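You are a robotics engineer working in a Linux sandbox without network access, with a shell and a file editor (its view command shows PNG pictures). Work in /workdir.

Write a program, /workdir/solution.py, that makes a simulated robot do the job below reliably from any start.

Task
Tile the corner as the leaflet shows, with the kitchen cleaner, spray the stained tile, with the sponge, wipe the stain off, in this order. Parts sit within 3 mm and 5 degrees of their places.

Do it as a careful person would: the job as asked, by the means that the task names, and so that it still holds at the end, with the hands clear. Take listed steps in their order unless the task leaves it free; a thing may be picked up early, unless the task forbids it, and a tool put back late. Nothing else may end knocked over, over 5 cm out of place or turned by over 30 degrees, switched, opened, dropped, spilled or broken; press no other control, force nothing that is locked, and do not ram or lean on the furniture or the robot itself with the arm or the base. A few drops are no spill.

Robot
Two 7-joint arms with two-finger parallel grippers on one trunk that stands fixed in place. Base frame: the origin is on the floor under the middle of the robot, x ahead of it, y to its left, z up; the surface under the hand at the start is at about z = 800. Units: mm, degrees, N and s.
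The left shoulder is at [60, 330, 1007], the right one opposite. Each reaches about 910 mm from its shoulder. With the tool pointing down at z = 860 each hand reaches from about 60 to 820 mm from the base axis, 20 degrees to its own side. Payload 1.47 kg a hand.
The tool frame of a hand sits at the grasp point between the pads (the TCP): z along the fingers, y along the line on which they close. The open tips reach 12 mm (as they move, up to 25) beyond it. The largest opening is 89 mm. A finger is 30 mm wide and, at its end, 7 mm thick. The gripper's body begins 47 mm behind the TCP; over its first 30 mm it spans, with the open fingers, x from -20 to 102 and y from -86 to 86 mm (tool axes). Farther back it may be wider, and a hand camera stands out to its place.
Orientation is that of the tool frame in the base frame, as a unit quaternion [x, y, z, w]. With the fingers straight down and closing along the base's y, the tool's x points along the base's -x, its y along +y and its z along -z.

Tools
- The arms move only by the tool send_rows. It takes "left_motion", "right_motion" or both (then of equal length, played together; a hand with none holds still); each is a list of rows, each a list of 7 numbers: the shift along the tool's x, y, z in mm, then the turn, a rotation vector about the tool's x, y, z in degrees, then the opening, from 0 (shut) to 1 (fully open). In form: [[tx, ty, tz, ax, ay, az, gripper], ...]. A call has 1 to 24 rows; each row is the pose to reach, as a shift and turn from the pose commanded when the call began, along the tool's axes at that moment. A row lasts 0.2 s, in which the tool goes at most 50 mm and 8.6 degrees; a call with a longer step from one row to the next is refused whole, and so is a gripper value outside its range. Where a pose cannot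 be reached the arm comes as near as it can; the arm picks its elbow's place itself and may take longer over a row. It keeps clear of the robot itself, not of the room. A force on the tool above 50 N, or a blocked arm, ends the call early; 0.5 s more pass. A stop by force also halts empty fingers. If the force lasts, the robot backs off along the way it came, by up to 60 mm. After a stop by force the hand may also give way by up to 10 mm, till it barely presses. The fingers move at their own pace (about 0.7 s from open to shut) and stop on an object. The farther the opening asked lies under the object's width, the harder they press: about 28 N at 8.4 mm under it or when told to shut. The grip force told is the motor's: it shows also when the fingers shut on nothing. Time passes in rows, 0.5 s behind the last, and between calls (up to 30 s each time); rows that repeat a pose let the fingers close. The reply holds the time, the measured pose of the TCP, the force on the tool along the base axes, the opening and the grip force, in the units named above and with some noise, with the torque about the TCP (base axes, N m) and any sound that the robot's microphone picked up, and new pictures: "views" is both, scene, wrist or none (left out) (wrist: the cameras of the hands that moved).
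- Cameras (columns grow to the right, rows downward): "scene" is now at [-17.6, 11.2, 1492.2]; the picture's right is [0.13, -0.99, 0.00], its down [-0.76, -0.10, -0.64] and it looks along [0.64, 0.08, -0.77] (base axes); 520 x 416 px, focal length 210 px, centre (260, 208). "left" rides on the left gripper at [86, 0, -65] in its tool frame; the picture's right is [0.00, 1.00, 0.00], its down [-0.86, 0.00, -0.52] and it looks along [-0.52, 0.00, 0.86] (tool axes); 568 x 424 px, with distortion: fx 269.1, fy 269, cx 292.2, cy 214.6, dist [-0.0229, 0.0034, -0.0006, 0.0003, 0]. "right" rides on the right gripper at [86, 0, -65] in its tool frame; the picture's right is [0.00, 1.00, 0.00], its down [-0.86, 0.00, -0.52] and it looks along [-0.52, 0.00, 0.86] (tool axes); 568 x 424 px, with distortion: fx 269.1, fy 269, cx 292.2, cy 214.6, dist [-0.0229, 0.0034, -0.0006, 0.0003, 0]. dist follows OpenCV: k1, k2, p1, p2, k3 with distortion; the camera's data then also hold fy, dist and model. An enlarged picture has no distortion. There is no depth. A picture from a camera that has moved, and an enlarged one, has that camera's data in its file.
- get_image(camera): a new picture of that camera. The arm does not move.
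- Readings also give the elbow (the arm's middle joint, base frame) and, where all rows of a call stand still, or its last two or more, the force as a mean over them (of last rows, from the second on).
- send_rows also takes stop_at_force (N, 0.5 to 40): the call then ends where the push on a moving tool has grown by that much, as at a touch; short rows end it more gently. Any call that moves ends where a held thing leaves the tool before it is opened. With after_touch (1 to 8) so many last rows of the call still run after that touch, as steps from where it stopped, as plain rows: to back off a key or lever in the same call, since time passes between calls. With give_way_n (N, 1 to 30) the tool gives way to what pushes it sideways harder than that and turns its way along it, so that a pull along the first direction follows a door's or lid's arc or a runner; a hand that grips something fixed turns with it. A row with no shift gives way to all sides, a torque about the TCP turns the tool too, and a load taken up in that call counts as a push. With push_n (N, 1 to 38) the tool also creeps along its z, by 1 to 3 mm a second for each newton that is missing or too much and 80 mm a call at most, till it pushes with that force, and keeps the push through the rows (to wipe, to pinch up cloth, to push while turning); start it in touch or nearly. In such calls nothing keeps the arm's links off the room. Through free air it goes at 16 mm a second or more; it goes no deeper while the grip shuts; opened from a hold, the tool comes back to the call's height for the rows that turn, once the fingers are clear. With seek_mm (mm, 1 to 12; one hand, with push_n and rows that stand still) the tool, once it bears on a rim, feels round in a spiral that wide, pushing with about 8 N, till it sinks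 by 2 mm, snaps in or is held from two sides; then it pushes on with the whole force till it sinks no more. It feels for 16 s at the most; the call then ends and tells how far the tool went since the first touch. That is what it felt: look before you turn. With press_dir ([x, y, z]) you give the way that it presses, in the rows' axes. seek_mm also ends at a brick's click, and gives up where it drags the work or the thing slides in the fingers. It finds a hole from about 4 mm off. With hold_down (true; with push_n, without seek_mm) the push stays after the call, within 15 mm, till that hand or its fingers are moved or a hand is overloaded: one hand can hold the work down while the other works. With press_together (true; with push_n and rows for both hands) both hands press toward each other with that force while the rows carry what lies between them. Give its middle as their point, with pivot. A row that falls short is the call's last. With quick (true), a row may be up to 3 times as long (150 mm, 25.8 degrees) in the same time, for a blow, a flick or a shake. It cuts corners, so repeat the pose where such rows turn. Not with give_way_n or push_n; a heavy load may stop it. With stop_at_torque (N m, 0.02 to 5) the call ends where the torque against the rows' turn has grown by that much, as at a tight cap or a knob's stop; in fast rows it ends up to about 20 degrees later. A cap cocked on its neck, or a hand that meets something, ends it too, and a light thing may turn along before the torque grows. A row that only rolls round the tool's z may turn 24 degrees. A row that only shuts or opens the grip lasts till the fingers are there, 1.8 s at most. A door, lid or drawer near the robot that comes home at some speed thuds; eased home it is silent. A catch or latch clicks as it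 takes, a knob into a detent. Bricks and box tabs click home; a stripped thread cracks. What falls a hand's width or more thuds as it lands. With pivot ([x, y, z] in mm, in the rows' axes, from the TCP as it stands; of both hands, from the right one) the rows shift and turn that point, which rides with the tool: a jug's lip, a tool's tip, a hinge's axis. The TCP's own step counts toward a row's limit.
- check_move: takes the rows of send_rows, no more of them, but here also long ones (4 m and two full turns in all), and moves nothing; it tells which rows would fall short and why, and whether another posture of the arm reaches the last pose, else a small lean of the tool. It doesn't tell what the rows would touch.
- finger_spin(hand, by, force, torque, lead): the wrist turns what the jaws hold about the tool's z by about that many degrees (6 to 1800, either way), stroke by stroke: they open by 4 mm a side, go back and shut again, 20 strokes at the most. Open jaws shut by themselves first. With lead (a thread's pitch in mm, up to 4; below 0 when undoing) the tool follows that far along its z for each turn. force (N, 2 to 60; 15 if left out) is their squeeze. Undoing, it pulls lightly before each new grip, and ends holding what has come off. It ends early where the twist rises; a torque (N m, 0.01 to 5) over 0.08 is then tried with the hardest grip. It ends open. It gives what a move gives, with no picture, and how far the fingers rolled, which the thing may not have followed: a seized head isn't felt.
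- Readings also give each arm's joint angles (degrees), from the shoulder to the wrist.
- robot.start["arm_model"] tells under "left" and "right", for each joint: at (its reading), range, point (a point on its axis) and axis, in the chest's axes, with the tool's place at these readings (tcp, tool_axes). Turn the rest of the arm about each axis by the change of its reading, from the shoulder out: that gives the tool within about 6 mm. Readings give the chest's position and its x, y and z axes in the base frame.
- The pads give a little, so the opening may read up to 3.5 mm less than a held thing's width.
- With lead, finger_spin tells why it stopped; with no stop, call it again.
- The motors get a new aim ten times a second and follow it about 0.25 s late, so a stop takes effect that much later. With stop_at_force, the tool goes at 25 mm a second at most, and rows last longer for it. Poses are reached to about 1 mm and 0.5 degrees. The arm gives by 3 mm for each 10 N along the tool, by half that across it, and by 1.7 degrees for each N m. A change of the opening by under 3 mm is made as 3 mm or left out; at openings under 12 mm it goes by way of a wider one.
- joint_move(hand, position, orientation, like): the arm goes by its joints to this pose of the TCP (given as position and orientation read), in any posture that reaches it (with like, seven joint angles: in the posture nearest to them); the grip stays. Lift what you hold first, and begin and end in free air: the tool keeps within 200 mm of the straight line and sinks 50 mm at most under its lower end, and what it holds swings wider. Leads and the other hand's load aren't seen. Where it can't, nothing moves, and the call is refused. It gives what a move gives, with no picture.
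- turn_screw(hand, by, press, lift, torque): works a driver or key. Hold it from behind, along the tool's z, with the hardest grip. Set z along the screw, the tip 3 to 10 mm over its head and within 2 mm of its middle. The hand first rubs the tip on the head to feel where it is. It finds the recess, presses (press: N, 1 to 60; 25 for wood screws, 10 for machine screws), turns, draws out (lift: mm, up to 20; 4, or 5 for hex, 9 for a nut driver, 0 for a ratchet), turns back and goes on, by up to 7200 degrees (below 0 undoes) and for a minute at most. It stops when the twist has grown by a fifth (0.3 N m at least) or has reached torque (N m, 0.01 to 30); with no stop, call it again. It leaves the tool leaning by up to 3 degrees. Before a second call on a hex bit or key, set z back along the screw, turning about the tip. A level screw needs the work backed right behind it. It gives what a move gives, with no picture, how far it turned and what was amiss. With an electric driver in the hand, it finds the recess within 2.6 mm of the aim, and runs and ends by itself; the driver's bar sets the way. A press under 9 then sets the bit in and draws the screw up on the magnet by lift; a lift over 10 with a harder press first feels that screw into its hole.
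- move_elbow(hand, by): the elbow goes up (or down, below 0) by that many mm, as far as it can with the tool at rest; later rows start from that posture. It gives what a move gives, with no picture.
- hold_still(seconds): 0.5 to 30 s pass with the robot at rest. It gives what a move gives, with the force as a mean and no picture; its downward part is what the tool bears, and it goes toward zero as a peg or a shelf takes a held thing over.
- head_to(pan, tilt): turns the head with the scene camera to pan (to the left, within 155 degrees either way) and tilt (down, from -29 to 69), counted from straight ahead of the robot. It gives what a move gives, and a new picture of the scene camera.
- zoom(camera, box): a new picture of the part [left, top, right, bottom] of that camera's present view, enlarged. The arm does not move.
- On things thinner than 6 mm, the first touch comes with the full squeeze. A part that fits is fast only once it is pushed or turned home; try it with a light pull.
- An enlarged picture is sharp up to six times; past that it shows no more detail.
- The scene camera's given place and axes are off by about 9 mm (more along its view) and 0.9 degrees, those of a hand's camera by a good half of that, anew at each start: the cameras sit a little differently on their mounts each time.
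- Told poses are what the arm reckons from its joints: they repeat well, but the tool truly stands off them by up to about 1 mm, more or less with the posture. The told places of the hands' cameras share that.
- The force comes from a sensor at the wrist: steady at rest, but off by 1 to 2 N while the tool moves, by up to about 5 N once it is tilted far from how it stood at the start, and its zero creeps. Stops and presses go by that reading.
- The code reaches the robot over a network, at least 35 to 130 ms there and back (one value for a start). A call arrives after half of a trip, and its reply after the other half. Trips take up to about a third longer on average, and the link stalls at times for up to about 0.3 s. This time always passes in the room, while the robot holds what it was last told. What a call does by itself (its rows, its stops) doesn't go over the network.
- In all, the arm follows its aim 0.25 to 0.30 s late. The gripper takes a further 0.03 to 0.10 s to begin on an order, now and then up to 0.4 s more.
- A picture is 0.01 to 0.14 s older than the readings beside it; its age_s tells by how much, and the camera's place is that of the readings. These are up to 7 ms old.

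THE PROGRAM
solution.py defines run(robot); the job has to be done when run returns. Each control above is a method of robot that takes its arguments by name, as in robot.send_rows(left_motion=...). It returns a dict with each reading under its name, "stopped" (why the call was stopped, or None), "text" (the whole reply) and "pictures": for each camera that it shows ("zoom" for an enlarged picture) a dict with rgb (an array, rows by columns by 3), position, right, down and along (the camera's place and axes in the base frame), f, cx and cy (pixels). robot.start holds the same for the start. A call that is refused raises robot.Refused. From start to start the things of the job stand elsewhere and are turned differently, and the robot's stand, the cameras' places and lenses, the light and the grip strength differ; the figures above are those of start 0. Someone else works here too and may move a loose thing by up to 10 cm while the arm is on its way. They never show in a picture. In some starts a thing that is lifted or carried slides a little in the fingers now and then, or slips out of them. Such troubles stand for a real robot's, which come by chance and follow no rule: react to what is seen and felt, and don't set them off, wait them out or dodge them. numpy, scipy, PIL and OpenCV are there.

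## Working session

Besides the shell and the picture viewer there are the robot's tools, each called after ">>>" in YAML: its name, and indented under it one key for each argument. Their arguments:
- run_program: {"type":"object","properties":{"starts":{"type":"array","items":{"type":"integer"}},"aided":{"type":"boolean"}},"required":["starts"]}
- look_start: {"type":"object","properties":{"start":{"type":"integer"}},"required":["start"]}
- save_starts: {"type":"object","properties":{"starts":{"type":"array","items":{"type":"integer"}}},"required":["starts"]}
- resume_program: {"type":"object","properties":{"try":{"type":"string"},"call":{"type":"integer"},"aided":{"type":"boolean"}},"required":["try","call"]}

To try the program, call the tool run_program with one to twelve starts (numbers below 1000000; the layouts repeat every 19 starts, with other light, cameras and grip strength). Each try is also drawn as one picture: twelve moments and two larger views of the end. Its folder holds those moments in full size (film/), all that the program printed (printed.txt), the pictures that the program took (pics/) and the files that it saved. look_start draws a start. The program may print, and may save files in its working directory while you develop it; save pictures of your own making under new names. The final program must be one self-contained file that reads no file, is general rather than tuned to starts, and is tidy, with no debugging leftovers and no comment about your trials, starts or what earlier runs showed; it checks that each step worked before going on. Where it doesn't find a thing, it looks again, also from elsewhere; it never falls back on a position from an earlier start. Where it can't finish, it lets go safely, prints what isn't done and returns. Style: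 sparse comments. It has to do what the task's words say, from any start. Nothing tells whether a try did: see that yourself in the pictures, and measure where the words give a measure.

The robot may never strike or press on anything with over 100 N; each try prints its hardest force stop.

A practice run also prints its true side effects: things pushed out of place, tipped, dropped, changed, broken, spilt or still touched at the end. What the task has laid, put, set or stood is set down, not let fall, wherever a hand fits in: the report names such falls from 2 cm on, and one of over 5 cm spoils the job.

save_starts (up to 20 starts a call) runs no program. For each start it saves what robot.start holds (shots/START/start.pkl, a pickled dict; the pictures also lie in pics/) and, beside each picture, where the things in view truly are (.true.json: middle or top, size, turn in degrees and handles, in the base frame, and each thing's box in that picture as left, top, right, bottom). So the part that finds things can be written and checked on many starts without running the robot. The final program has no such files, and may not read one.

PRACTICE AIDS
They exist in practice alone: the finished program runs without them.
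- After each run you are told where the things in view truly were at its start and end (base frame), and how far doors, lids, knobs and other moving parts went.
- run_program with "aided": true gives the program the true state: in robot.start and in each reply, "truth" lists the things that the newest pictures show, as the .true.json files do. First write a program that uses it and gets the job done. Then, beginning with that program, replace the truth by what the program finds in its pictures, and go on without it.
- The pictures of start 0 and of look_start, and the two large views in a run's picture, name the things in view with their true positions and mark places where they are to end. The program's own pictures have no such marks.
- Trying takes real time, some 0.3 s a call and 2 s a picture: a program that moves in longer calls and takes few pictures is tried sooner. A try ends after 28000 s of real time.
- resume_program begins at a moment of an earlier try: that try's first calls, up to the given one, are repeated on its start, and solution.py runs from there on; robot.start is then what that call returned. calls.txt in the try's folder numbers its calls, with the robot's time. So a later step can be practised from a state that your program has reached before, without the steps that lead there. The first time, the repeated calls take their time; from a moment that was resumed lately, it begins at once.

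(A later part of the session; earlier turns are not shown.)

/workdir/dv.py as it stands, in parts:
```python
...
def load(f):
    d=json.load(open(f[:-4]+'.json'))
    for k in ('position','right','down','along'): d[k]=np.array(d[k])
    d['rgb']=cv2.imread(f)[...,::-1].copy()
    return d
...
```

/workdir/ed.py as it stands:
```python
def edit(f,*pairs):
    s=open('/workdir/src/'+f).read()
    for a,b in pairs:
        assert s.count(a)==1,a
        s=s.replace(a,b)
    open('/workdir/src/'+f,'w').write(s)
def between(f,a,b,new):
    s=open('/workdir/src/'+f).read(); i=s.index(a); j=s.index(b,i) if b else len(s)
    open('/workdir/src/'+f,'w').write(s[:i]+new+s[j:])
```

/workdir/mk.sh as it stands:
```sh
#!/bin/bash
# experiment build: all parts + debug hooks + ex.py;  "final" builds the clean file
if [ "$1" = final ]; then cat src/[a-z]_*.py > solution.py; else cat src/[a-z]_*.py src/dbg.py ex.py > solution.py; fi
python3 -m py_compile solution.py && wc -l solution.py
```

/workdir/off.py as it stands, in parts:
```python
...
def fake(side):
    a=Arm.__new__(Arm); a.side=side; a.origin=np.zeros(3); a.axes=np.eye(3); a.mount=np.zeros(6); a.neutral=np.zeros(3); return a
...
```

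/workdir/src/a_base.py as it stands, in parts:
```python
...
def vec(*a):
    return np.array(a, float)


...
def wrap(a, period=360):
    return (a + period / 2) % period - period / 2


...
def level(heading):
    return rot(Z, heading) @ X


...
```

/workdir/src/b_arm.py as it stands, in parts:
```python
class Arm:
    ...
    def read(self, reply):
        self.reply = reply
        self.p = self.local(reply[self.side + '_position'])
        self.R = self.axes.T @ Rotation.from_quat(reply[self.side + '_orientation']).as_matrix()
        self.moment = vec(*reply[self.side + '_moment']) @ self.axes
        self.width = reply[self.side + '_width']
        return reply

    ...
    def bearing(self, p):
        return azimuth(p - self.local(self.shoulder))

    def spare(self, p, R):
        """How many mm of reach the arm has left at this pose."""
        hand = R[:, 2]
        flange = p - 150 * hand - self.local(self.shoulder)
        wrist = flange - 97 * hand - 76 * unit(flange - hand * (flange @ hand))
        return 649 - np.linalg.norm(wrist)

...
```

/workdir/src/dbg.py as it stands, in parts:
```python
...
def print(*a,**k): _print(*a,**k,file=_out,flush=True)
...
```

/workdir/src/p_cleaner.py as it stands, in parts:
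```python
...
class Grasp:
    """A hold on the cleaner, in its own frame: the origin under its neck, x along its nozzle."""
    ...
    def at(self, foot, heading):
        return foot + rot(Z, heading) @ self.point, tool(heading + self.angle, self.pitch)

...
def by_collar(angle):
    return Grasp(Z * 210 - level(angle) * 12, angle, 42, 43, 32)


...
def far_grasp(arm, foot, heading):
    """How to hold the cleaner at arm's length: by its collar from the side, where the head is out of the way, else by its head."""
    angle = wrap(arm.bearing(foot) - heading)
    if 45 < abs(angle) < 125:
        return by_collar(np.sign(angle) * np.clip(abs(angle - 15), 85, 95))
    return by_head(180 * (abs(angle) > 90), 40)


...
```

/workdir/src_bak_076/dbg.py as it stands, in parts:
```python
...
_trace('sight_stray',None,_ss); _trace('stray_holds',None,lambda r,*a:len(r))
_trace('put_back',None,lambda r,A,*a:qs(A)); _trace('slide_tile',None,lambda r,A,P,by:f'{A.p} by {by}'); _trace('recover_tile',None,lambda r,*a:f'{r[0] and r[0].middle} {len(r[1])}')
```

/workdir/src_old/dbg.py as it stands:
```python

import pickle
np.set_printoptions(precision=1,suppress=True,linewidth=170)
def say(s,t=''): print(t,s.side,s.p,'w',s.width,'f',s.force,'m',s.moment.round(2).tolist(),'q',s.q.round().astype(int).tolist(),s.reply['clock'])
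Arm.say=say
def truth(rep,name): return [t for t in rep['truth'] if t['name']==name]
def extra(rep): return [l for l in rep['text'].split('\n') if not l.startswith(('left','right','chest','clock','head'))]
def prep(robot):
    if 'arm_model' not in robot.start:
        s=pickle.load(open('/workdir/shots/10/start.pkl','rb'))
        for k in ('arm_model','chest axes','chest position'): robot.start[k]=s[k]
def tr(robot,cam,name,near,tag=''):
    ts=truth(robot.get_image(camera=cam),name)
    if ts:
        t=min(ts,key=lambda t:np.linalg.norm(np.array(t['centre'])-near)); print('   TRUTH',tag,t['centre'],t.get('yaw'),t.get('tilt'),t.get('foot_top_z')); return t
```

>>> run_program:
  starts: [196,200,206,201,197,198,199,204]
  aided: false

```text
start 196: the program ran to its end; ended at 983 s after 497 calls; force stops 0; side effects: none; picture: runs/078_start196/film.png
truly, at the start (base frame, mm): white floor tile middle [285.0, 335.0, 824.0], turned 0.0 degrees; white floor tile middle [258.0, 205.0, 824.0], turned -90.0 degrees; white floor tile middle [258.0, -89.0, 824.0], turned -90.0 degrees; white floor tile middle [258.0, -236.0, 824.0], turned -90.0 degrees; grey floor tile middle [432.0, 315.0, 824.0], turned 0.0 degrees; grey floor tile middle [432.0, 385.0, 824.0], turned 0.0 degrees; grey floor tile middle [258.0, 58.0, 824.0], turned -90.0 degrees; skirting tile middle [479.0, -236.0, 863.0], turned -90.0 degrees; stained tile middle [335.0, -236.0, 863.0], turned -90.0 degrees; skirting tile middle [383.0, -236.0, 863.0], turned -90.0 degrees; skirting tile middle [431.0, -236.0, 863.0], turned -90.0 degrees; kitchen cleaner middle [787.0, -388.0, 935.0], turned 149.0 degrees; sponge middle [658.0, -297.0, 816.0]; corner panel middle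 [406.0, 60.0, 873.0], turned -90.0 degrees; tiling board middle [355.0, 40.0, 816.0], turned -90.0 degrees; spray head middle [721.0, 22.0, 945.0], turned -97.0 degrees
truly, at the end (base frame, mm): white floor tile middle [401.0, 211.0, 840.0], turned 180.0 degrees; white floor tile middle [400.0, 152.0, 840.0], turned -180.0 degrees; white floor tile middle [400.0, -79.0, 840.0], turned 0.0 degrees; white floor tile middle [401.0, -21.0, 840.0], turned 0.0 degrees; grey floor tile middle [440.0, 66.0, 840.0], turned -90.0 degrees; grey floor tile middle [401.0, 66.0, 840.0], turned -90.0 degrees; grey floor tile middle [362.0, 66.0, 840.0], turned -90.0 degrees; skirting tile middle [401.0, -115.0, 873.0], turned -180.0 degrees; stained tile middle [465.0, 66.0, 873.0], turned -90.0 degrees; skirting tile middle [465.0, 182.0, 873.0], turned -90.0 degrees; skirting tile middle [465.0, -50.0, 873.0], turned -90.0 degrees; kitchen cleaner middle [789.0, -388.0, 935.0], turned 149.0 degrees; sponge middle [656.0, -298.0, 816.0]; tiling leaflet middle [419.0, -575.0, 933.0], turned -110.0 degrees
truly, parts that move: blue trigger turns from 0 (shut) to 30 (open) degrees: -0 at the start, -0 to -0 on the way, -0 at the end; left double base unit door turns from 0 (shut) to 108 (open) degrees: 0 at the start, 0 to 0 on the way, 0 at the end; top drawer slides from 0 (shut) to 475 (open) mm: 0 at the start, 0 to 0 on the way, 0 at the end; second drawer slides from 0 (shut) to 475 (open) mm: 0 at the start, 0 to 0 on the way, 0 at the end; soap dispenser pump slides from 0 (shut) to 13 (open) mm: -0 at the start, -0 to -0 on the way, -0 at the end; kitchen cleaner trigger turns from 0 (shut) to 20 (open) degrees: -0 at the start, -0 to 20 on the way, -0 at the end

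start 200: the program ran to its end; ended at 368 s after 197 calls; force stops 0; side effects: none; picture: runs/078_start200/film.png
truly, at the start (base frame, mm): white floor tile middle [285.0, 285.0, 824.0], turned 0.0 degrees; white floor tile middle [258.0, 155.0, 824.0], turned -90.0 degrees; white floor tile middle [258.0, -139.0, 824.0], turned -90.0 degrees; white floor tile middle [258.0, -286.0, 824.0], turned -90.0 degrees; grey floor tile middle [432.0, 265.0, 824.0], turned 0.0 degrees; grey floor tile middle [432.0, 335.0, 824.0], turned 0.0 degrees; grey floor tile middle [258.0, 8.0, 824.0], turned -90.0 degrees; skirting tile middle [479.0, -286.0, 863.0], turned -90.0 degrees; stained tile middle [335.0, -286.0, 863.0], turned -90.0 degrees; skirting tile middle [383.0, -286.0, 863.0], turned -90.0 degrees; skirting tile middle [431.0, -286.0, 863.0], turned -90.0 degrees; kitchen cleaner middle [841.0, -432.0, 935.0], turned 151.0 degrees; sponge middle [655.0, -316.0, 816.0]; corner panel middle [406.0, 10.0, 873.0], turned -90.0 degrees; tiling board middle [355.0, -10.0, 816.0], turned -90.0 degrees; blue nozzle middle [728.0, 23.0, 1068.0], turned to 0.0 degrees (shut 0.0, open 90.0)
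truly, at the end (base frame, mm): white floor tile middle [400.0, 161.0, 840.0], turned 180.0 degrees; white floor tile middle [400.0, 103.0, 840.0], turned 180.0 degrees; white floor tile middle [400.0, -129.0, 840.0], turned 0.0 degrees; white floor tile middle [400.0, -71.0, 840.0], turned 0.0 degrees; grey floor tile middle [416.0, 266.0, 824.0], turned -7.0 degrees; grey floor tile middle [432.0, 335.0, 824.0], turned 0.0 degrees; grey floor tile middle [258.0, 8.0, 824.0], turned -90.0 degrees; skirting tile middle [479.0, -286.0, 863.0], turned -90.0 degrees; stained tile middle [335.0, -286.0, 863.0], turned -90.0 degrees; skirting tile middle [383.0, -286.0, 863.0], turned -90.0 degrees; skirting tile middle [431.0, -286.0, 863.0], turned -90.0 degrees; kitchen cleaner middle [841.0, -432.0, 935.0], turned 151.0 degrees; sponge middle [655.0, -316.0, 816.0]; corner panel middle [406.0, 10.0, 873.0], turned -90.0 degrees; measuring jug middle [675.0, 150.0, 872.0], turned 110.0 degrees; tiling board middle [355.0, -10.0, 816.0], turned -90.0 degrees
truly, parts that move: blue nozzle turns from 0 (shut) to 90 (open) degrees: 0 at the start, 0 to 0 on the way, 0 at the end; blue trigger turns from 0 (shut) to 30 (open) degrees: -0 at the start, -0 to -0 on the way, -0 at the end; left double base unit door turns from 0 (shut) to 108 (open) degrees: 0 at the start, 0 to 0 on the way, 0 at the end
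FAILED TypeError("<lambda>() got an unexpected keyword argument 'awkward'")

start 206: the program ran to its end; ended at 1135 s after 564 calls; force stops 0; side effects: none; picture: runs/078_start206/film.png
truly, at the start (base frame, mm): white floor tile middle [385.0, 385.0, 824.0], turned 0.0 degrees; white floor tile middle [358.0, 255.0, 824.0], turned -90.0 degrees; white floor tile middle [358.0, -39.0, 824.0], turned -90.0 degrees; white floor tile middle [358.0, -186.0, 824.0], turned -90.0 degrees; grey floor tile middle [532.0, 365.0, 824.0], turned 0.0 degrees; grey floor tile middle [532.0, 435.0, 824.0], turned 0.0 degrees; grey floor tile middle [358.0, 108.0, 824.0], turned -90.0 degrees; skirting tile middle [579.0, -186.0, 863.0], turned -90.0 degrees; stained tile middle [435.0, -186.0, 863.0], turned -90.0 degrees; skirting tile middle [483.0, -186.0, 863.0], turned -90.0 degrees; skirting tile middle [531.0, -186.0, 863.0], turned -90.0 degrees; kitchen cleaner middle [858.0, -205.0, 935.0], turned 120.0 degrees; sponge middle [687.0, -197.0, 816.0]; corner panel middle [506.0, 110.0, 873.0], turned -90.0 degrees; tiling board middle [455.0, 90.0, 816.0], turned -90.0 degrees; tiling leaflet middle [519.0, -526.0, 933.0], turned -110.0 degrees
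truly, at the end (base frame, mm): white floor tile middle [500.0, 262.0, 840.0], turned 180.0 degrees; white floor tile middle [500.0, 203.0, 840.0], turned 180.0 degrees; white floor tile middle [501.0, -28.0, 840.0], turned 0.0 degrees; white floor tile middle [500.0, 29.0, 840.0], turned 0.0 degrees; grey floor tile middle [540.0, 117.0, 840.0], turned -90.0 degrees; grey floor tile middle [500.0, 116.0, 840.0], turned -90.0 degrees; grey floor tile middle [462.0, 116.0, 840.0], turned -90.0 degrees; skirting tile middle [500.0, -64.0, 873.0], turned -180.0 degrees; stained tile middle [565.0, 116.0, 873.0], turned -90.0 degrees; skirting tile middle [565.0, 232.0, 873.0], turned -90.0 degrees; skirting tile middle [565.0, 0.0, 873.0], turned -90.0 degrees; kitchen cleaner middle [856.0, -203.0, 935.0], turned 111.0 degrees; tiling leaflet middle [519.0, -526.0, 933.0], turned -110.0 degrees
truly, parts that move: blue nozzle turns from 0 (shut) to 90 (open) degrees: 0 at the start, 0 to 0 on the way, 0 at the end; blue trigger turns from 0 (shut) to 30 (open) degrees: -0 at the start, -0 to -0 on the way, -0 at the end; left double base unit door turns from 0 (shut) to 108 (open) degrees: 0 at the start, 0 to 0 on the way, 0 at the end; soap dispenser pump slides from 0 (shut) to 13 (open) mm: -0 at the start, -0 to -0 on the way, -0 at the end; kitchen cleaner trigger turns from 0 (shut) to 20 (open) degrees: -0 at the start, -0 to 20 on the way, -0 at the end

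start 201: the program ran to its end; ended at 1049 s after 532 calls; force stops 0; side effects: none; picture: runs/078_start201/film.png
truly, at the start (base frame, mm): white floor tile middle [285.0, 285.0, 824.0], turned 0.0 degrees; white floor tile middle [258.0, 155.0, 824.0], turned -90.0 degrees; white floor tile middle [258.0, -139.0, 824.0], turned -90.0 degrees; white floor tile middle [258.0, -286.0, 824.0], turned -90.0 degrees; grey floor tile middle [432.0, 265.0, 824.0], turned 0.0 degrees; grey floor tile middle [432.0, 335.0, 824.0], turned 0.0 degrees; grey floor tile middle [258.0, 8.0, 824.0], turned -90.0 degrees; skirting tile middle [479.0, -286.0, 863.0], turned -90.0 degrees; stained tile middle [335.0, -286.0, 863.0], turned -90.0 degrees; skirting tile middle [383.0, -286.0, 863.0], turned -90.0 degrees; skirting tile middle [431.0, -286.0, 863.0], turned -90.0 degrees; kitchen cleaner middle [821.0, -425.0, 935.0], turned -46.0 degrees; sponge middle [630.0, -310.0, 816.0]; blue nozzle middle [728.0, 23.0, 1068.0], turned to 0.0 degrees (shut 0.0, open 90.0); spray head middle [721.0, -28.0, 945.0], turned -97.0 degrees; corner panel middle [406.0, 10.0, 873.0], turned -90.0 degrees
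truly, at the end (base frame, mm): white floor tile middle [400.0, 161.0, 840.0], turned 180.0 degrees; white floor tile middle [401.0, 103.0, 840.0], turned 180.0 degrees; white floor tile middle [400.0, -129.0, 840.0], turned 0.0 degrees; white floor tile middle [400.0, -71.0, 840.0], turned 0.0 degrees; grey floor tile middle [439.0, 16.0, 840.0], turned -90.0 degrees; grey floor tile middle [401.0, 16.0, 840.0], turned -90.0 degrees; grey floor tile middle [361.0, 16.0, 840.0], turned -90.0 degrees; skirting tile middle [400.0, -165.0, 873.0], turned -180.0 degrees; stained tile middle [465.0, 16.0, 873.0], turned -90.0 degrees; skirting tile middle [465.0, 132.0, 873.0], turned -90.0 degrees; skirting tile middle [465.0, -101.0, 873.0], turned -90.0 degrees; kitchen cleaner middle [822.0, -427.0, 935.0], turned -46.0 degrees; sponge middle [630.0, -309.0, 816.0]; tiling leaflet middle [419.0, -625.0, 933.0], turned -110.0 degrees
truly, parts that move: blue nozzle turns from 0 (shut) to 90 (open) degrees: 0 at the start, 0 to 0 on the way, 0 at the end; blue trigger turns from 0 (shut) to 30 (open) degrees: -0 at the start, -0 to -0 on the way, -0 at the end; left double base unit door turns from 0 (shut) to 108 (open) degrees: 0 at the start, 0 to 0 on the way, 0 at the end; top drawer slides from 0 (shut) to 475 (open) mm: 0 at the start, 0 to 0 on the way, 0 at the end; second drawer slides from 0 (shut) to 475 (open) mm: 0 at the start, 0 to 0 on the way, 0 at the end; kitchen cleaner trigger turns from 0 (shut) to 20 (open) degrees: -0 at the start, -0 to 20 on the way, -0 at the end; soap dispenser pump slides from 0 (shut) to 13 (open) mm: -0 at the start, -0 to -0 on the way, -0 at the end

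start 197: the program ran to its end; ended at 1117 s after 561 calls; force stops 0; side effects: none; picture: runs/078_start197/film.png
truly, at the start (base frame, mm): white floor tile middle [285.0, 335.0, 824.0], turned 0.0 degrees; white floor tile middle [258.0, 205.0, 824.0], turned -90.0 degrees; white floor tile middle [258.0, -89.0, 824.0], turned -90.0 degrees; white floor tile middle [258.0, -236.0, 824.0], turned -90.0 degrees; grey floor tile middle [432.0, 315.0, 824.0], turned 0.0 degrees; grey floor tile middle [432.0, 385.0, 824.0], turned 0.0 degrees; grey floor tile middle [258.0, 58.0, 824.0], turned -90.0 degrees; skirting tile middle [479.0, -236.0, 863.0], turned -90.0 degrees; stained tile middle [335.0, -236.0, 863.0], turned -90.0 degrees; skirting tile middle [383.0, -236.0, 863.0], turned -90.0 degrees; skirting tile middle [431.0, -236.0, 863.0], turned -90.0 degrees; kitchen cleaner middle [788.0, -281.0, 935.0], turned -86.0 degrees; sponge middle [672.0, -258.0, 816.0]; corner panel middle [406.0, 60.0, 873.0], turned -90.0 degrees; tiling board middle [355.0, 40.0, 816.0], turned -90.0 degrees; spray head middle [721.0, 22.0, 945.0], turned -97.0 degrees
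truly, at the end (base frame, mm): white floor tile middle [400.0, 211.0, 840.0], turned -180.0 degrees; white floor tile middle [401.0, 153.0, 840.0], turned -180.0 degrees; white floor tile middle [401.0, -79.0, 840.0], turned 0.0 degrees; white floor tile middle [401.0, -21.0, 840.0], turned 0.0 degrees; grey floor tile middle [440.0, 66.0, 840.0], turned -90.0 degrees; grey floor tile middle [401.0, 66.0, 840.0], turned -90.0 degrees; grey floor tile middle [362.0, 66.0, 840.0], turned -90.0 degrees; skirting tile middle [401.0, -115.0, 873.0], turned 180.0 degrees; stained tile middle [465.0, 66.0, 873.0], turned -90.0 degrees; skirting tile middle [465.0, 182.0, 873.0], turned -90.0 degrees; skirting tile middle [465.0, -50.0, 873.0], turned -90.0 degrees; kitchen cleaner middle [787.0, -283.0, 935.0], turned -85.0 degrees; sponge middle [669.0, -260.0, 816.0]; tiling leaflet middle [419.0, -575.0, 933.0], turned -110.0 degrees
truly, parts that move: blue trigger turns from 0 (shut) to 30 (open) degrees: -0 at the start, -0 to -0 on the way, -0 at the end; left double base unit door turns from 0 (shut) to 108 (open) degrees: 0 at the start, 0 to 0 on the way, 0 at the end; top drawer slides from 0 (shut) to 475 (open) mm: 0 at the start, 0 to 0 on the way, 0 at the end; kitchen cleaner trigger turns from 0 (shut) to 20 (open) degrees: -0 at the start, -0 to 20 on the way, -0 at the end; soap dispenser pump slides from 0 (shut) to 13 (open) mm: -0 at the start, -0 to -0 on the way, -0 at the end

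start 198: the program ran to its end; ended at 1072 s after 546 calls; force stops 0; side effects: none; picture: runs/078_start198/film.png
truly, at the start (base frame, mm): white floor tile middle [335.0, 285.0, 824.0], turned 0.0 degrees; white floor tile middle [308.0, 155.0, 824.0], turned -90.0 degrees; white floor tile middle [308.0, -139.0, 824.0], turned -90.0 degrees; white floor tile middle [308.0, -286.0, 824.0], turned -90.0 degrees; grey floor tile middle [482.0, 265.0, 824.0], turned 0.0 degrees; grey floor tile middle [482.0, 335.0, 824.0], turned 0.0 degrees; grey floor tile middle [308.0, 8.0, 824.0], turned -90.0 degrees; skirting tile middle [529.0, -286.0, 863.0], turned -90.0 degrees; stained tile middle [385.0, -286.0, 863.0], turned -90.0 degrees; skirting tile middle [433.0, -286.0, 863.0], turned -90.0 degrees; skirting tile middle [481.0, -286.0, 863.0], turned -90.0 degrees; kitchen cleaner middle [838.0, -420.0, 935.0], turned -74.0 degrees; sponge middle [725.0, -333.0, 816.0]; corner panel middle [456.0, 10.0, 873.0], turned -90.0 degrees; tiling board middle [405.0, -10.0, 816.0], turned -90.0 degrees; tiling leaflet middle [469.0, -625.0, 933.0], turned -110.0 degrees
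truly, at the end (base frame, mm): white floor tile middle [450.0, 161.0, 840.0], turned -180.0 degrees; white floor tile middle [451.0, 103.0, 840.0], turned -180.0 degrees; white floor tile middle [451.0, -129.0, 840.0], turned 0.0 degrees; white floor tile middle [450.0, -71.0, 840.0], turned 0.0 degrees; grey floor tile middle [490.0, 16.0, 840.0], turned -90.0 degrees; grey floor tile middle [451.0, 16.0, 840.0], turned -90.0 degrees; grey floor tile middle [412.0, 16.0, 840.0], turned -90.0 degrees; skirting tile middle [451.0, -165.0, 873.0], turned 180.0 degrees; stained tile middle [515.0, 15.0, 873.0], turned -90.0 degrees; skirting tile middle [515.0, 132.0, 873.0], turned -90.0 degrees; skirting tile middle [515.0, -100.0, 873.0], turned -90.0 degrees; kitchen cleaner middle [840.0, -419.0, 935.0], turned -74.0 degrees; sponge middle [724.0, -332.0, 816.0]; tiling leaflet middle [469.0, -625.0, 933.0], turned -110.0 degrees
truly, parts that move: left double base unit door turns from 0 (shut) to 108 (open) degrees: 0 at the start, 0 to 0 on the way, 0 at the end; top drawer slides from 0 (shut) to 475 (open) mm: 0 at the start, 0 to 0 on the way, 0 at the end; second drawer slides from 0 (shut) to 475 (open) mm: 0 at the start, 0 to 0 on the way, 0 at the end; kitchen cleaner trigger turns from 0 (shut) to 20 (open) degrees: -0 at the start, -0 to 20 on the way, -0 at the end; soap dispenser pump slides from 0 (shut) to 13 (open) mm: -0 at the start, -0 to -0 on the way, -0 at the end

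start 199: the program ran to its end; ended at 1097 s after 535 calls; force stops 0; side effects: none; picture: runs/078_start199/film.png
truly, at the start (base frame, mm): white floor tile middle [335.0, 385.0, 824.0], turned 0.0 degrees; white floor tile middle [308.0, 255.0, 824.0], turned -90.0 degrees; white floor tile middle [308.0, -39.0, 824.0], turned -90.0 degrees; white floor tile middle [308.0, -186.0, 824.0], turned -90.0 degrees; grey floor tile middle [482.0, 365.0, 824.0], turned 0.0 degrees; grey floor tile middle [482.0, 435.0, 824.0], turned 0.0 degrees; grey floor tile middle [308.0, 108.0, 824.0], turned -90.0 degrees; skirting tile middle [529.0, -186.0, 863.0], turned -90.0 degrees; stained tile middle [385.0, -186.0, 863.0], turned -90.0 degrees; skirting tile middle [433.0, -186.0, 863.0], turned -90.0 degrees; skirting tile middle [481.0, -186.0, 863.0], turned -90.0 degrees; kitchen cleaner middle [804.0, -290.0, 935.0], turned 96.0 degrees; sponge middle [675.0, -209.0, 816.0]; corner panel middle [456.0, 110.0, 873.0], turned -90.0 degrees; tiling board middle [405.0, 90.0, 816.0], turned -90.0 degrees; blue nozzle middle [778.0, 123.0, 1068.0], turned to 0.0 degrees (shut 0.0, open 90.0)
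truly, at the end (base frame, mm): white floor tile middle [450.0, 262.0, 840.0], turned 180.0 degrees; white floor tile middle [451.0, 204.0, 840.0], turned 180.0 degrees; white floor tile middle [450.0, -29.0, 840.0], turned 0.0 degrees; white floor tile middle [450.0, 29.0, 840.0], turned 0.0 degrees; grey floor tile middle [490.0, 117.0, 840.0], turned -90.0 degrees; grey floor tile middle [451.0, 117.0, 840.0], turned -90.0 degrees; grey floor tile middle [412.0, 116.0, 840.0], turned -90.0 degrees; skirting tile middle [451.0, -64.0, 873.0], turned 180.0 degrees; stained tile middle [515.0, 116.0, 873.0], turned -90.0 degrees; skirting tile middle [515.0, 232.0, 873.0], turned -90.0 degrees; skirting tile middle [515.0, 1.0, 873.0], turned -90.0 degrees; kitchen cleaner middle [803.0, -287.0, 935.0], turned 89.0 degrees; sponge middle [674.0, -208.0, 816.0]; tiling leaflet middle [470.0, -525.0, 933.0], turned -110.0 degrees
truly, parts that move: blue nozzle turns from 0 (shut) to 90 (open) degrees: 0 at the start, 0 to 0 on the way, 0 at the end; left double base unit door turns from 0 (shut) to 108 (open) degrees: 0 at the start, 0 to 0 on the way, 0 at the end; blue trigger turns from 0 (shut) to 30 (open) degrees: -0 at the start, -0 to -0 on the way, -0 at the end; kitchen cleaner trigger turns from 0 (shut) to 20 (open) degrees: -0 at the start, -0 to 20 on the way, -0 at the end; soap dispenser pump slides from 0 (shut) to 13 (open) mm: -0 at the start, -0 to -0 on the way, -0 at the end

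start 204: the program ran to its end; ended at 437 s after 232 calls; force stops 0; side effects: none; picture: runs/078_start204/film.png
truly, at the start (base frame, mm): white floor tile middle [285.0, 385.0, 824.0], turned 0.0 degrees; white floor tile middle [258.0, 255.0, 824.0], turned -90.0 degrees; white floor tile middle [258.0, -39.0, 824.0], turned -90.0 degrees; white floor tile middle [258.0, -186.0, 824.0], turned -90.0 degrees; grey floor tile middle [432.0, 365.0, 824.0], turned 0.0 degrees; grey floor tile middle [432.0, 435.0, 824.0], turned 0.0 degrees; grey floor tile middle [258.0, 108.0, 824.0], turned -90.0 degrees; skirting tile middle [479.0, -186.0, 863.0], turned -90.0 degrees; stained tile middle [335.0, -186.0, 863.0], turned -90.0 degrees; skirting tile middle [383.0, -186.0, 863.0], turned -90.0 degrees; skirting tile middle [431.0, -186.0, 863.0], turned -90.0 degrees; kitchen cleaner middle [819.0, -347.0, 935.0], turned 4.0 degrees; sponge middle [728.0, -227.0, 816.0]; corner panel middle [406.0, 110.0, 873.0], turned -90.0 degrees; tiling leaflet middle [419.0, -525.0, 933.0], turned -110.0 degrees; blue nozzle middle [728.0, 123.0, 1068.0], turned to 0.0 degrees (shut 0.0, open 90.0)
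truly, at the end (base frame, mm): white floor tile middle [400.0, 261.0, 840.0], turned -180.0 degrees; white floor tile middle [400.0, 203.0, 840.0], turned 180.0 degrees; white floor tile middle [400.0, -29.0, 840.0], turned 0.0 degrees; white floor tile middle [400.0, 29.0, 840.0], turned 0.0 degrees; grey floor tile middle [439.0, 116.0, 840.0], turned -90.0 degrees; grey floor tile middle [429.0, 435.0, 824.0], turned 0.0 degrees; grey floor tile middle [258.0, 108.0, 824.0], turned -90.0 degrees; skirting tile middle [479.0, -186.0, 863.0], turned -90.0 degrees; stained tile middle [335.0, -186.0, 863.0], turned -90.0 degrees; skirting tile middle [383.0, -186.0, 863.0], turned -90.0 degrees; skirting tile middle [431.0, -186.0, 863.0], turned -90.0 degrees; kitchen cleaner middle [819.0, -347.0, 935.0], turned 4.0 degrees; sponge middle [728.0, -227.0, 816.0]; basin middle [700.0, 565.0, 875.0], turned 0.0 degrees; measuring jug middle [675.0, 250.0, 872.0], turned 110.0 degrees; tiling leaflet middle [419.0, -525.0, 933.0], turned -110.0 degrees
truly, parts that move: blue nozzle turns from 0 (shut) to 90 (open) degrees: 0 at the start, 0 to 0 on the way, 0 at the end
FAILED TypeError("<lambda>() got an unexpected keyword argument 'awkward'")
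```

```bash
cd /workdir; sed -i "s/_trace('recover_tile',None,lambda r,\*a:/_trace('recover_tile',None,lambda r,*a,**k:/" src/dbg.py; grep -c "lambda r,\*a,\*\*k:f'{r\[0\] and" src/dbg.py; cat > s3.sh <<'E'
#!/bin/bash
# one short block per try
for r in "$@"; do echo "== $r $(tail -1 $r/printed.txt 2>/dev/null | cut -c1-150)"; grep "RAISED\|sight_stray\|put_back\|slide_tile\|seat_tile F\|pick_tile None\|carry_cleaner\|squeeze\|spot_held\|scrub\| stain \|None$" $r/dbg.txt | grep -v "spot_\(st\|sp\|cl\).*None\|probe" | sed 's/ *feel [A-Za-z]* *[-0-9.]*//g;s/  */ /g;s/ q \?\[.*//;s/\.[0-9]*\([] ]\)/\1/g;s/\[ /[/g;s/carry_cleaner angle/C/;s/ ---//;s/squeeze \([0-9]\).*/sq\1/;s/scrub None.*/scrub/;s/spot_held/H/;s/ stain / s/;s/sight_stray/S/' | tr '\n' ';' | cut -c1-${W:-700}; echo; done
E
chmod +x s3.sh; ./s3.sh runs/078_start*; python3 - <<'E'
import pickle,glob,numpy as np
for f in sorted(glob.glob('/workdir/runs/078*/q.pkl')):
    Q=pickle.load(open(f,'rb')); o=[]
    for side in ('left','right'):
        q=np.array([x[2] for x in Q if x[1]==side]); o.append(f"{side[0]} {q.min(0).round().astype(int).tolist()} {q.max(0).round().astype(int).tolist()}".replace(', ',','))
    print(f[-9:-6],*o)
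E
```

```text
1
== runs/078_start196 
 s225; s0; s0; s0; C 0 -31->25; H [0 0 1] -0.6; sq4; C 0 25->-31; scrub; s0;

== runs/078_start197 
 slide_tile [-4 148 121 ] by [1 -9 0 ]; s223; s0; s0; s0; C -95 94->113; C 0 113->25; H [0 0 0] -0.1; sq4; C 0 25->115; C -95 115->94; scrub; s0;

== runs/078_start198 
 s202; s0; s0; s0; take_cleaner RAISED Slipped('the cleaner could not be taken') [353 -446 199]; carry_cleaner RAISED Slipped('the cleaner could not be taken') [353 -446 199]; C -95 106->109; C 0 109->25; H [-0 -0 -0] -1.0; sq4; C 0 26->111; take_cleaner RAISED Slipped('the cleaner could not be taken') [-40 -42 243]; carry_cleaner RAISED Slipped('the cleaner could not be taken') [-40 -42 243]; C -95 111->106; scrub; s0;

== runs/078_start199 
 s189; s0; stand_skirting RAISED Slipped('the right hand lost what it held') [-15 -314 124]; s0; s0; s0; C 85 -84->25; C 0 5->25; H [4 -0 -1] -0.8; sq4; C 85 24->-84; scrub; s0;

== runs/078_start200 FAILED TypeError("<lambda>() got an unexpected keyword argument 'awkward'")
 lay_tile RAISED Slipped('the left hand lost what it held') [5 248 70]; S [16 249 -11] y173 r4 p1 None #25; tile_floor RAISED TypeError("<lambda>() got an unexpected keyword argument 'awkward'") [18 251 128 ]; tile_floors RAISED TypeError("<lambda>() got an unexpected keyword argument 'awkward'") [-103 -466 363];

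== runs/078_start201 
 s195; s0; s0; s0; C 180 134->-46; C 0 -45->25; H [1 -0 -0] -0.7; sq4; C 0 26->-48; C 180 -47->134; scrub; s0;

== runs/078_start204 FAILED TypeError("<lambda>() got an unexpected keyword argument 'awkward'")
 lay_tile RAISED Slipped('the left hand lost what it held') [6 319 57]; S [27 319 -13 ] y0 r-0 p1 None #27; tile_floor RAISED TypeError("<lambda>() got an unexpected keyword argument 'awkward'") [28 321 129]; tile_floors RAISED TypeError("<lambda>() got an unexpected keyword argument 'awkward'") [-100 -566 362];

== runs/078_start206 
 slide_tile [-6 -147 125] by [1 9 0 ]; slide_tile [5 -148 124] by [-1 9 0 ]; slide_tile [4 -149 121] by [-1 9 0 ]; s192; s0; s0; s0; C 85 -61->25; H [1 -0 -0] -0.7; sq4; C 85 23->-61; scrub; s0;

196 l [-16,-54,-43,95,-42,24,-169] [66,8,27,174,64,112,0] r [6,-92,-70,56,-135,11,-158] [152,36,25,178,32,112,132]
197 l [-17,-54,-45,95,-42,24,-169] [68,8,29,174,64,113,0] r [4,-91,-69,52,-134,7,-159] [151,43,33,179,32,119,138]
198 l [-6,-41,-37,85,-45,26,-170] [48,22,20,164,67,110,9] r [-23,-87,-81,53,-142,17,-170] [157,53,50,173,61,122,127]
199 l [-30,-49,-90,95,-44,19,-175] [106,14,21,167,68,116,-1] r [-19,-65,-47,53,-136,8,-160] [107,43,47,167,51,115,152]
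200 l [-6,-53,-38,95,-22,31,-164] [63,14,18,173,16,113,8] r [26,-68,-42,83,-22,30,-153] [82,19,13,181,19,112,22]
201 l [-14,-55,-40,74,-45,30,-166] [47,14,31,172,65,110,5] r [-117,-92,-68,52,-134,22,-158] [153,42,121,181,55,121,131]
204 l [-36,-57,-48,94,-35,18,-176] [61,1,33,176,20,110,-7] r [8,-54,-44,49,-26,30,-146] [90,36,17,173,25,125,50]
206 l [-18,-50,-93,88,-44,19,-176] [109,21,8,159,68,113,-4] r [-20,-56,-71,48,-138,14,-163] [102,48,49,158,45,116,154]
```

View /workdir/runs/078_start206/film.png

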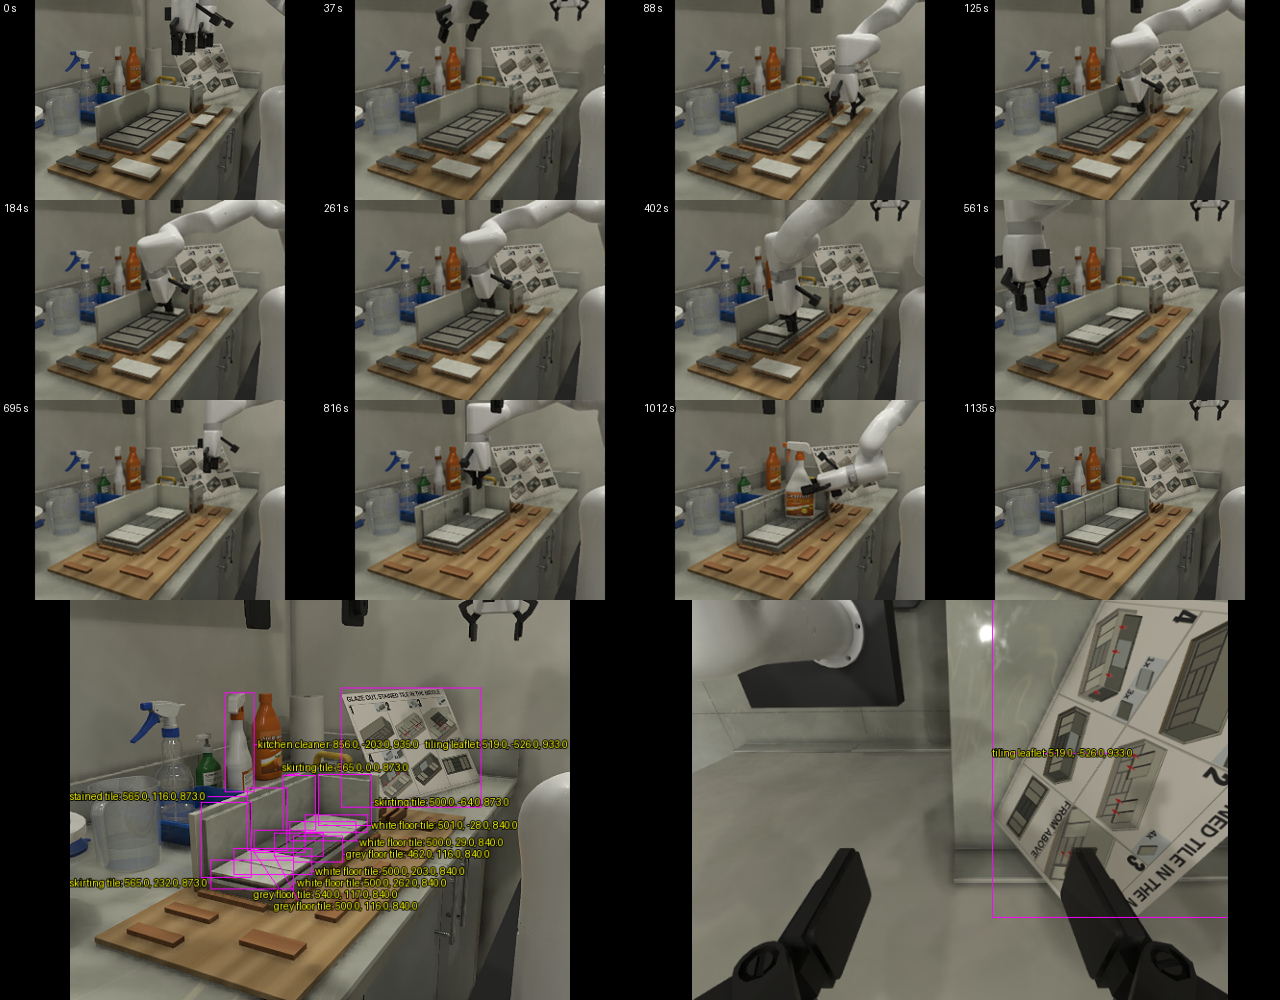

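```bash
cd /workdir; for r in 078_start206 078_start196 078_start198 073_start168; do echo == $r; grep -v loose_tiles runs/$r/dbg.txt | awk '/pick_tile/{f=1} f{print} /=====/{exit}' | sed 's/  */ /g;s/ for \[.*//;s/q\[.*//' | tr '\n' ';' | cut -c1-600; echo; done; echo; grep -h "lay_tile q" runs/078*/dbg.txt runs/073*/dbg.txt | sed 's/  */ /g;s/feel //g;s/lay_tile.*//;s/True/T/g;s/False/F/g' | head -60 | paste - - - - - - - | head -0; for r in runs/078* runs/073*; do grep -h "lay_tile q" $r/dbg.txt | sed 's/  */ /g;s/feel //g;s/lay_tile.*//;s/True //g;s/False /F/g' | tr '\n' '|' | cut -c1-140; echo; done; cat lay.py | head -12; cat > t_re.py <<'E'
from fk import *
E
python3 - <<'E'
from off import *
exec(open('src/m_floor.py').read()); exec(open('src/n_skirting.py').read()); exec(open('src/p_cleaner.py').read())
for s,(px,py),(x,y),h in [(0,(406,160),(379,-412),102),(2,(506,60),(386,-369),-90),(3,(506,60),(370,-388),-93),(8,(456,10),(388,-436),106),(9,(456,110),(354,-406),-84),(16,(506,110),(358,-321),-60),(17,(456,-40),(351,-315),-94)]:
    a=fake('right'); a.origin=vec(px-5.8,py+5.7,835); a.shoulder=vec(60,-330,1007); f=vec(x,y,-35)
    sg=np.sign(wrap(a.bearing(f)-h)); print(s,round(wrap(a.bearing(f)-h)),[round(a.spare(*by_collar(sg*k).at(f,h))) for k in (85,90,95,100)])
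E
```

```text
== 078_start206
 feel False 0.0 pick_tile [-141.8 -155.2 6.2] w 54.7 ; feel True -0.6 feel True -0.4 feel True 3.1 lay_tile ; probe 11.14; probe 11.34; probe 9.44; slide_tile [ -6.2 -147.9 125.1] by [1.8 9.8 0. ]; probe 11.14; probe 11.04; probe 9.44; slide_tile [ 5.1 -148.6 124.3] by [-1.4 9.9 0. ]; probe 11.14; probe 11.14; probe 9.44; slide_tile [ 4.6 -149.6 121.3] by [-1.1 9.9 0. ]; probe 8.84; probe 9.14; probe 8.84; seat_tile True; tile_floor [ -0. -145. -0.] ======;

== 078_start196
 feel False -0.1 pick_tile [-142.6 -154. 6.1] w 54.8 ; feel True -0.5 feel True -0.5 feel True 0.0 lay_tile ; probe 8.32; probe 8.22; probe 8.52; seat_tile True; tile_floor [ -0. -145. -0.] ======;

== 078_start198
 feel False 0.1 pick_tile [-142. -155.1 6. ] w 54.9 ; feel True -0.7 feel True -3.2 feel True -1.0 lay_tile ; probe 8.78; probe 8.48; probe 8.68; seat_tile True; tile_floor [ -0. -145. -0.] ======;

== 073_start168
 feel False -0.6 pick_tile [-143.4 -301.7 6.4] w 55.2 ; feel True -0.5 feel True -2.6 feel True 0.9 lay_tile ; probe 8.68; probe 8.58; probe 8.48; seat_tile True; tile_floor [ -0. -145. -0.] ======;


 -0.5 -0.5 0.0 | -0.8 0.4 0.3 | -0.9 -0.6 2.1 | -0.8 -1.7 0.7 | F1.4 -0.6 1.3 | 1.6 0.0 -0.2 | 1.4 0.1 0.2 |

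 -0.5 -1.8 -0.9 | -0.9 0.5 0.4 | -0.7 1.0 -0.4 | -0.7 F3.2 3.9 | 1.4 -2.2 0.8 | 1.1 -2.7 -0.3 | 0.8 0.1 0.5 |

 -0.7 -3.2 -1.0 | -0.3 -1.1 -0.7 | -0.9 -1.9 1.3 | -1.0 1.1 0.3 | 1.6 -1.2 0.5 | F1.1 -0.3 1.9 | 1.2 -0.0 0.2 |

 -2.0 -0.1 -1.2 | -0.6 -0.6 1.5 | -0.8 -0.8 0.8 | -0.8 -0.0 -0.6 | F2.4 -1.2 0.1 | 1.2 -1.2 0.2 | 1.1 -0.5 0.6 |

 -0.5 -2.1 0.2 | -0.7 -0.2 1.3 | -0.6 1.0 -0.4 | -0.7 F1.9 -0.7 |

 -0.5 -2.4 0.8 | -1.3 -1.0 1.1 | -0.7 0.2 0.6 | -0.9 0.7 -0.2 | 1.5 -1.9 -0.3 | 1.4 -2.0 -1.5 | 1.3 -0.5 0.1 |

 -0.3 -1.4 2.9 | -0.7 -0.8 1.2 | -0.6 0.9 -0.1 | -0.8 1.6 0.5 | 1.3 -1.1 1.0 |

 -0.6 -0.4 3.1 | -1.3 1.1 2.3 | -0.9 0.2 0.0 | -0.5 0.0 -1.0 | 1.7 -1.0 0.2 | 1.2 -1.1 -1.0 | 1.0 -1.4 0.1 |

 -0.4 -3.0 1.6 | -0.5 0.7 0.1 | -0.5 0.7 0.2 | -3.9 0.0 1.4 | 1.6 -1.4 0.3 | -4.4 -0.6 -0.1 | 1.0 -1.4 0.7 |

 -0.6 -2.6 -1.1 | -1.1 -0.6 0.5 | -1.0 0.9 1.2 | -0.8 0.4 F2.7 | 1.0 -2.9 -0.3 | 1.1 -1.6 -0.8 | 1.0 0.4 0.3 |

 -3.0 F3.7 F2.8 | -0.3 -1.2 -0.2 | -12.9 F2.5 F3.4 |

 -3.8 F3.2 F4.0 | -1.1 -0.9 0.1 | -0.5 0.3 -0.7 | -0.8 -1.0 1.8 | -0.3 -0.8 1.6 | 1.3 -2.5 0.6 | 0.7 -0.5 0.6 |

 -4.8 0.5 F3.8 |

 0.1 -2.1 -0.8 | -0.5 0.6 0.8 | -1.0 0.7 1.4 | -0.9 -0.4 -1.2 | 1.8 -2.4 -0.6 | 0.6 -1.4 1.0 | 0.5 -0.7 0.2 |

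 -0.5 -2.6 0.9 | -0.8 -0.3 -0.2 | -0.9 1.3 1.0 | -0.6 0.4 -0.3 | 1.9 -2.2 0.3 | 0.4 -2.3 -0.0 | 1.2 -1.0 0.7 |

 -0.9 -1.3 -2.5 | -2.0 0.4 1.1 | -0.7 0.9 -0.7 | -6.1 2.0 0.5 | 1.9 -1.1 0.3 | 0.5 -0.4 0.5 | 1.2 -0.3 -0.7 |

import json,glob,numpy as np
LAY={}
for n in range(19):
    T={}
    for f in glob.glob(f'/workdir/shots/{n}/pics/*.true.json'):
        j=json.load(open(f))
        for t in (j if isinstance(j,list) else j['things']): T[t['name']]=t
    LAY[n]=T
0 -95 [155, 158, 158, 158]
2 92 [57, 58, 58, 56]
3 94 [72, 74, 74, 73]
8 -113 [78, 86, 92, 96]
9 87 [138, 138, 136, 133]
16 69 [69, 64, 57, 49]
17 93 [140, 141, 141, 140]
```

```bash
cd /workdir; python3 - <<'E'
from ed import *
edit('p_cleaner.py',("Grasp(Z * 210 - level(angle) * 12, angle, 42, 43, 32)","Grasp(Z * 208 - level(angle) * 15, angle, 42, 43, 31)"),
("        return by_collar(np.sign(angle) * np.clip(abs(angle - 15), 85, 95))","        return by_collar(np.sign(angle) * 95)"))
E
./mk.sh
```

```text
1602 solution.py
```

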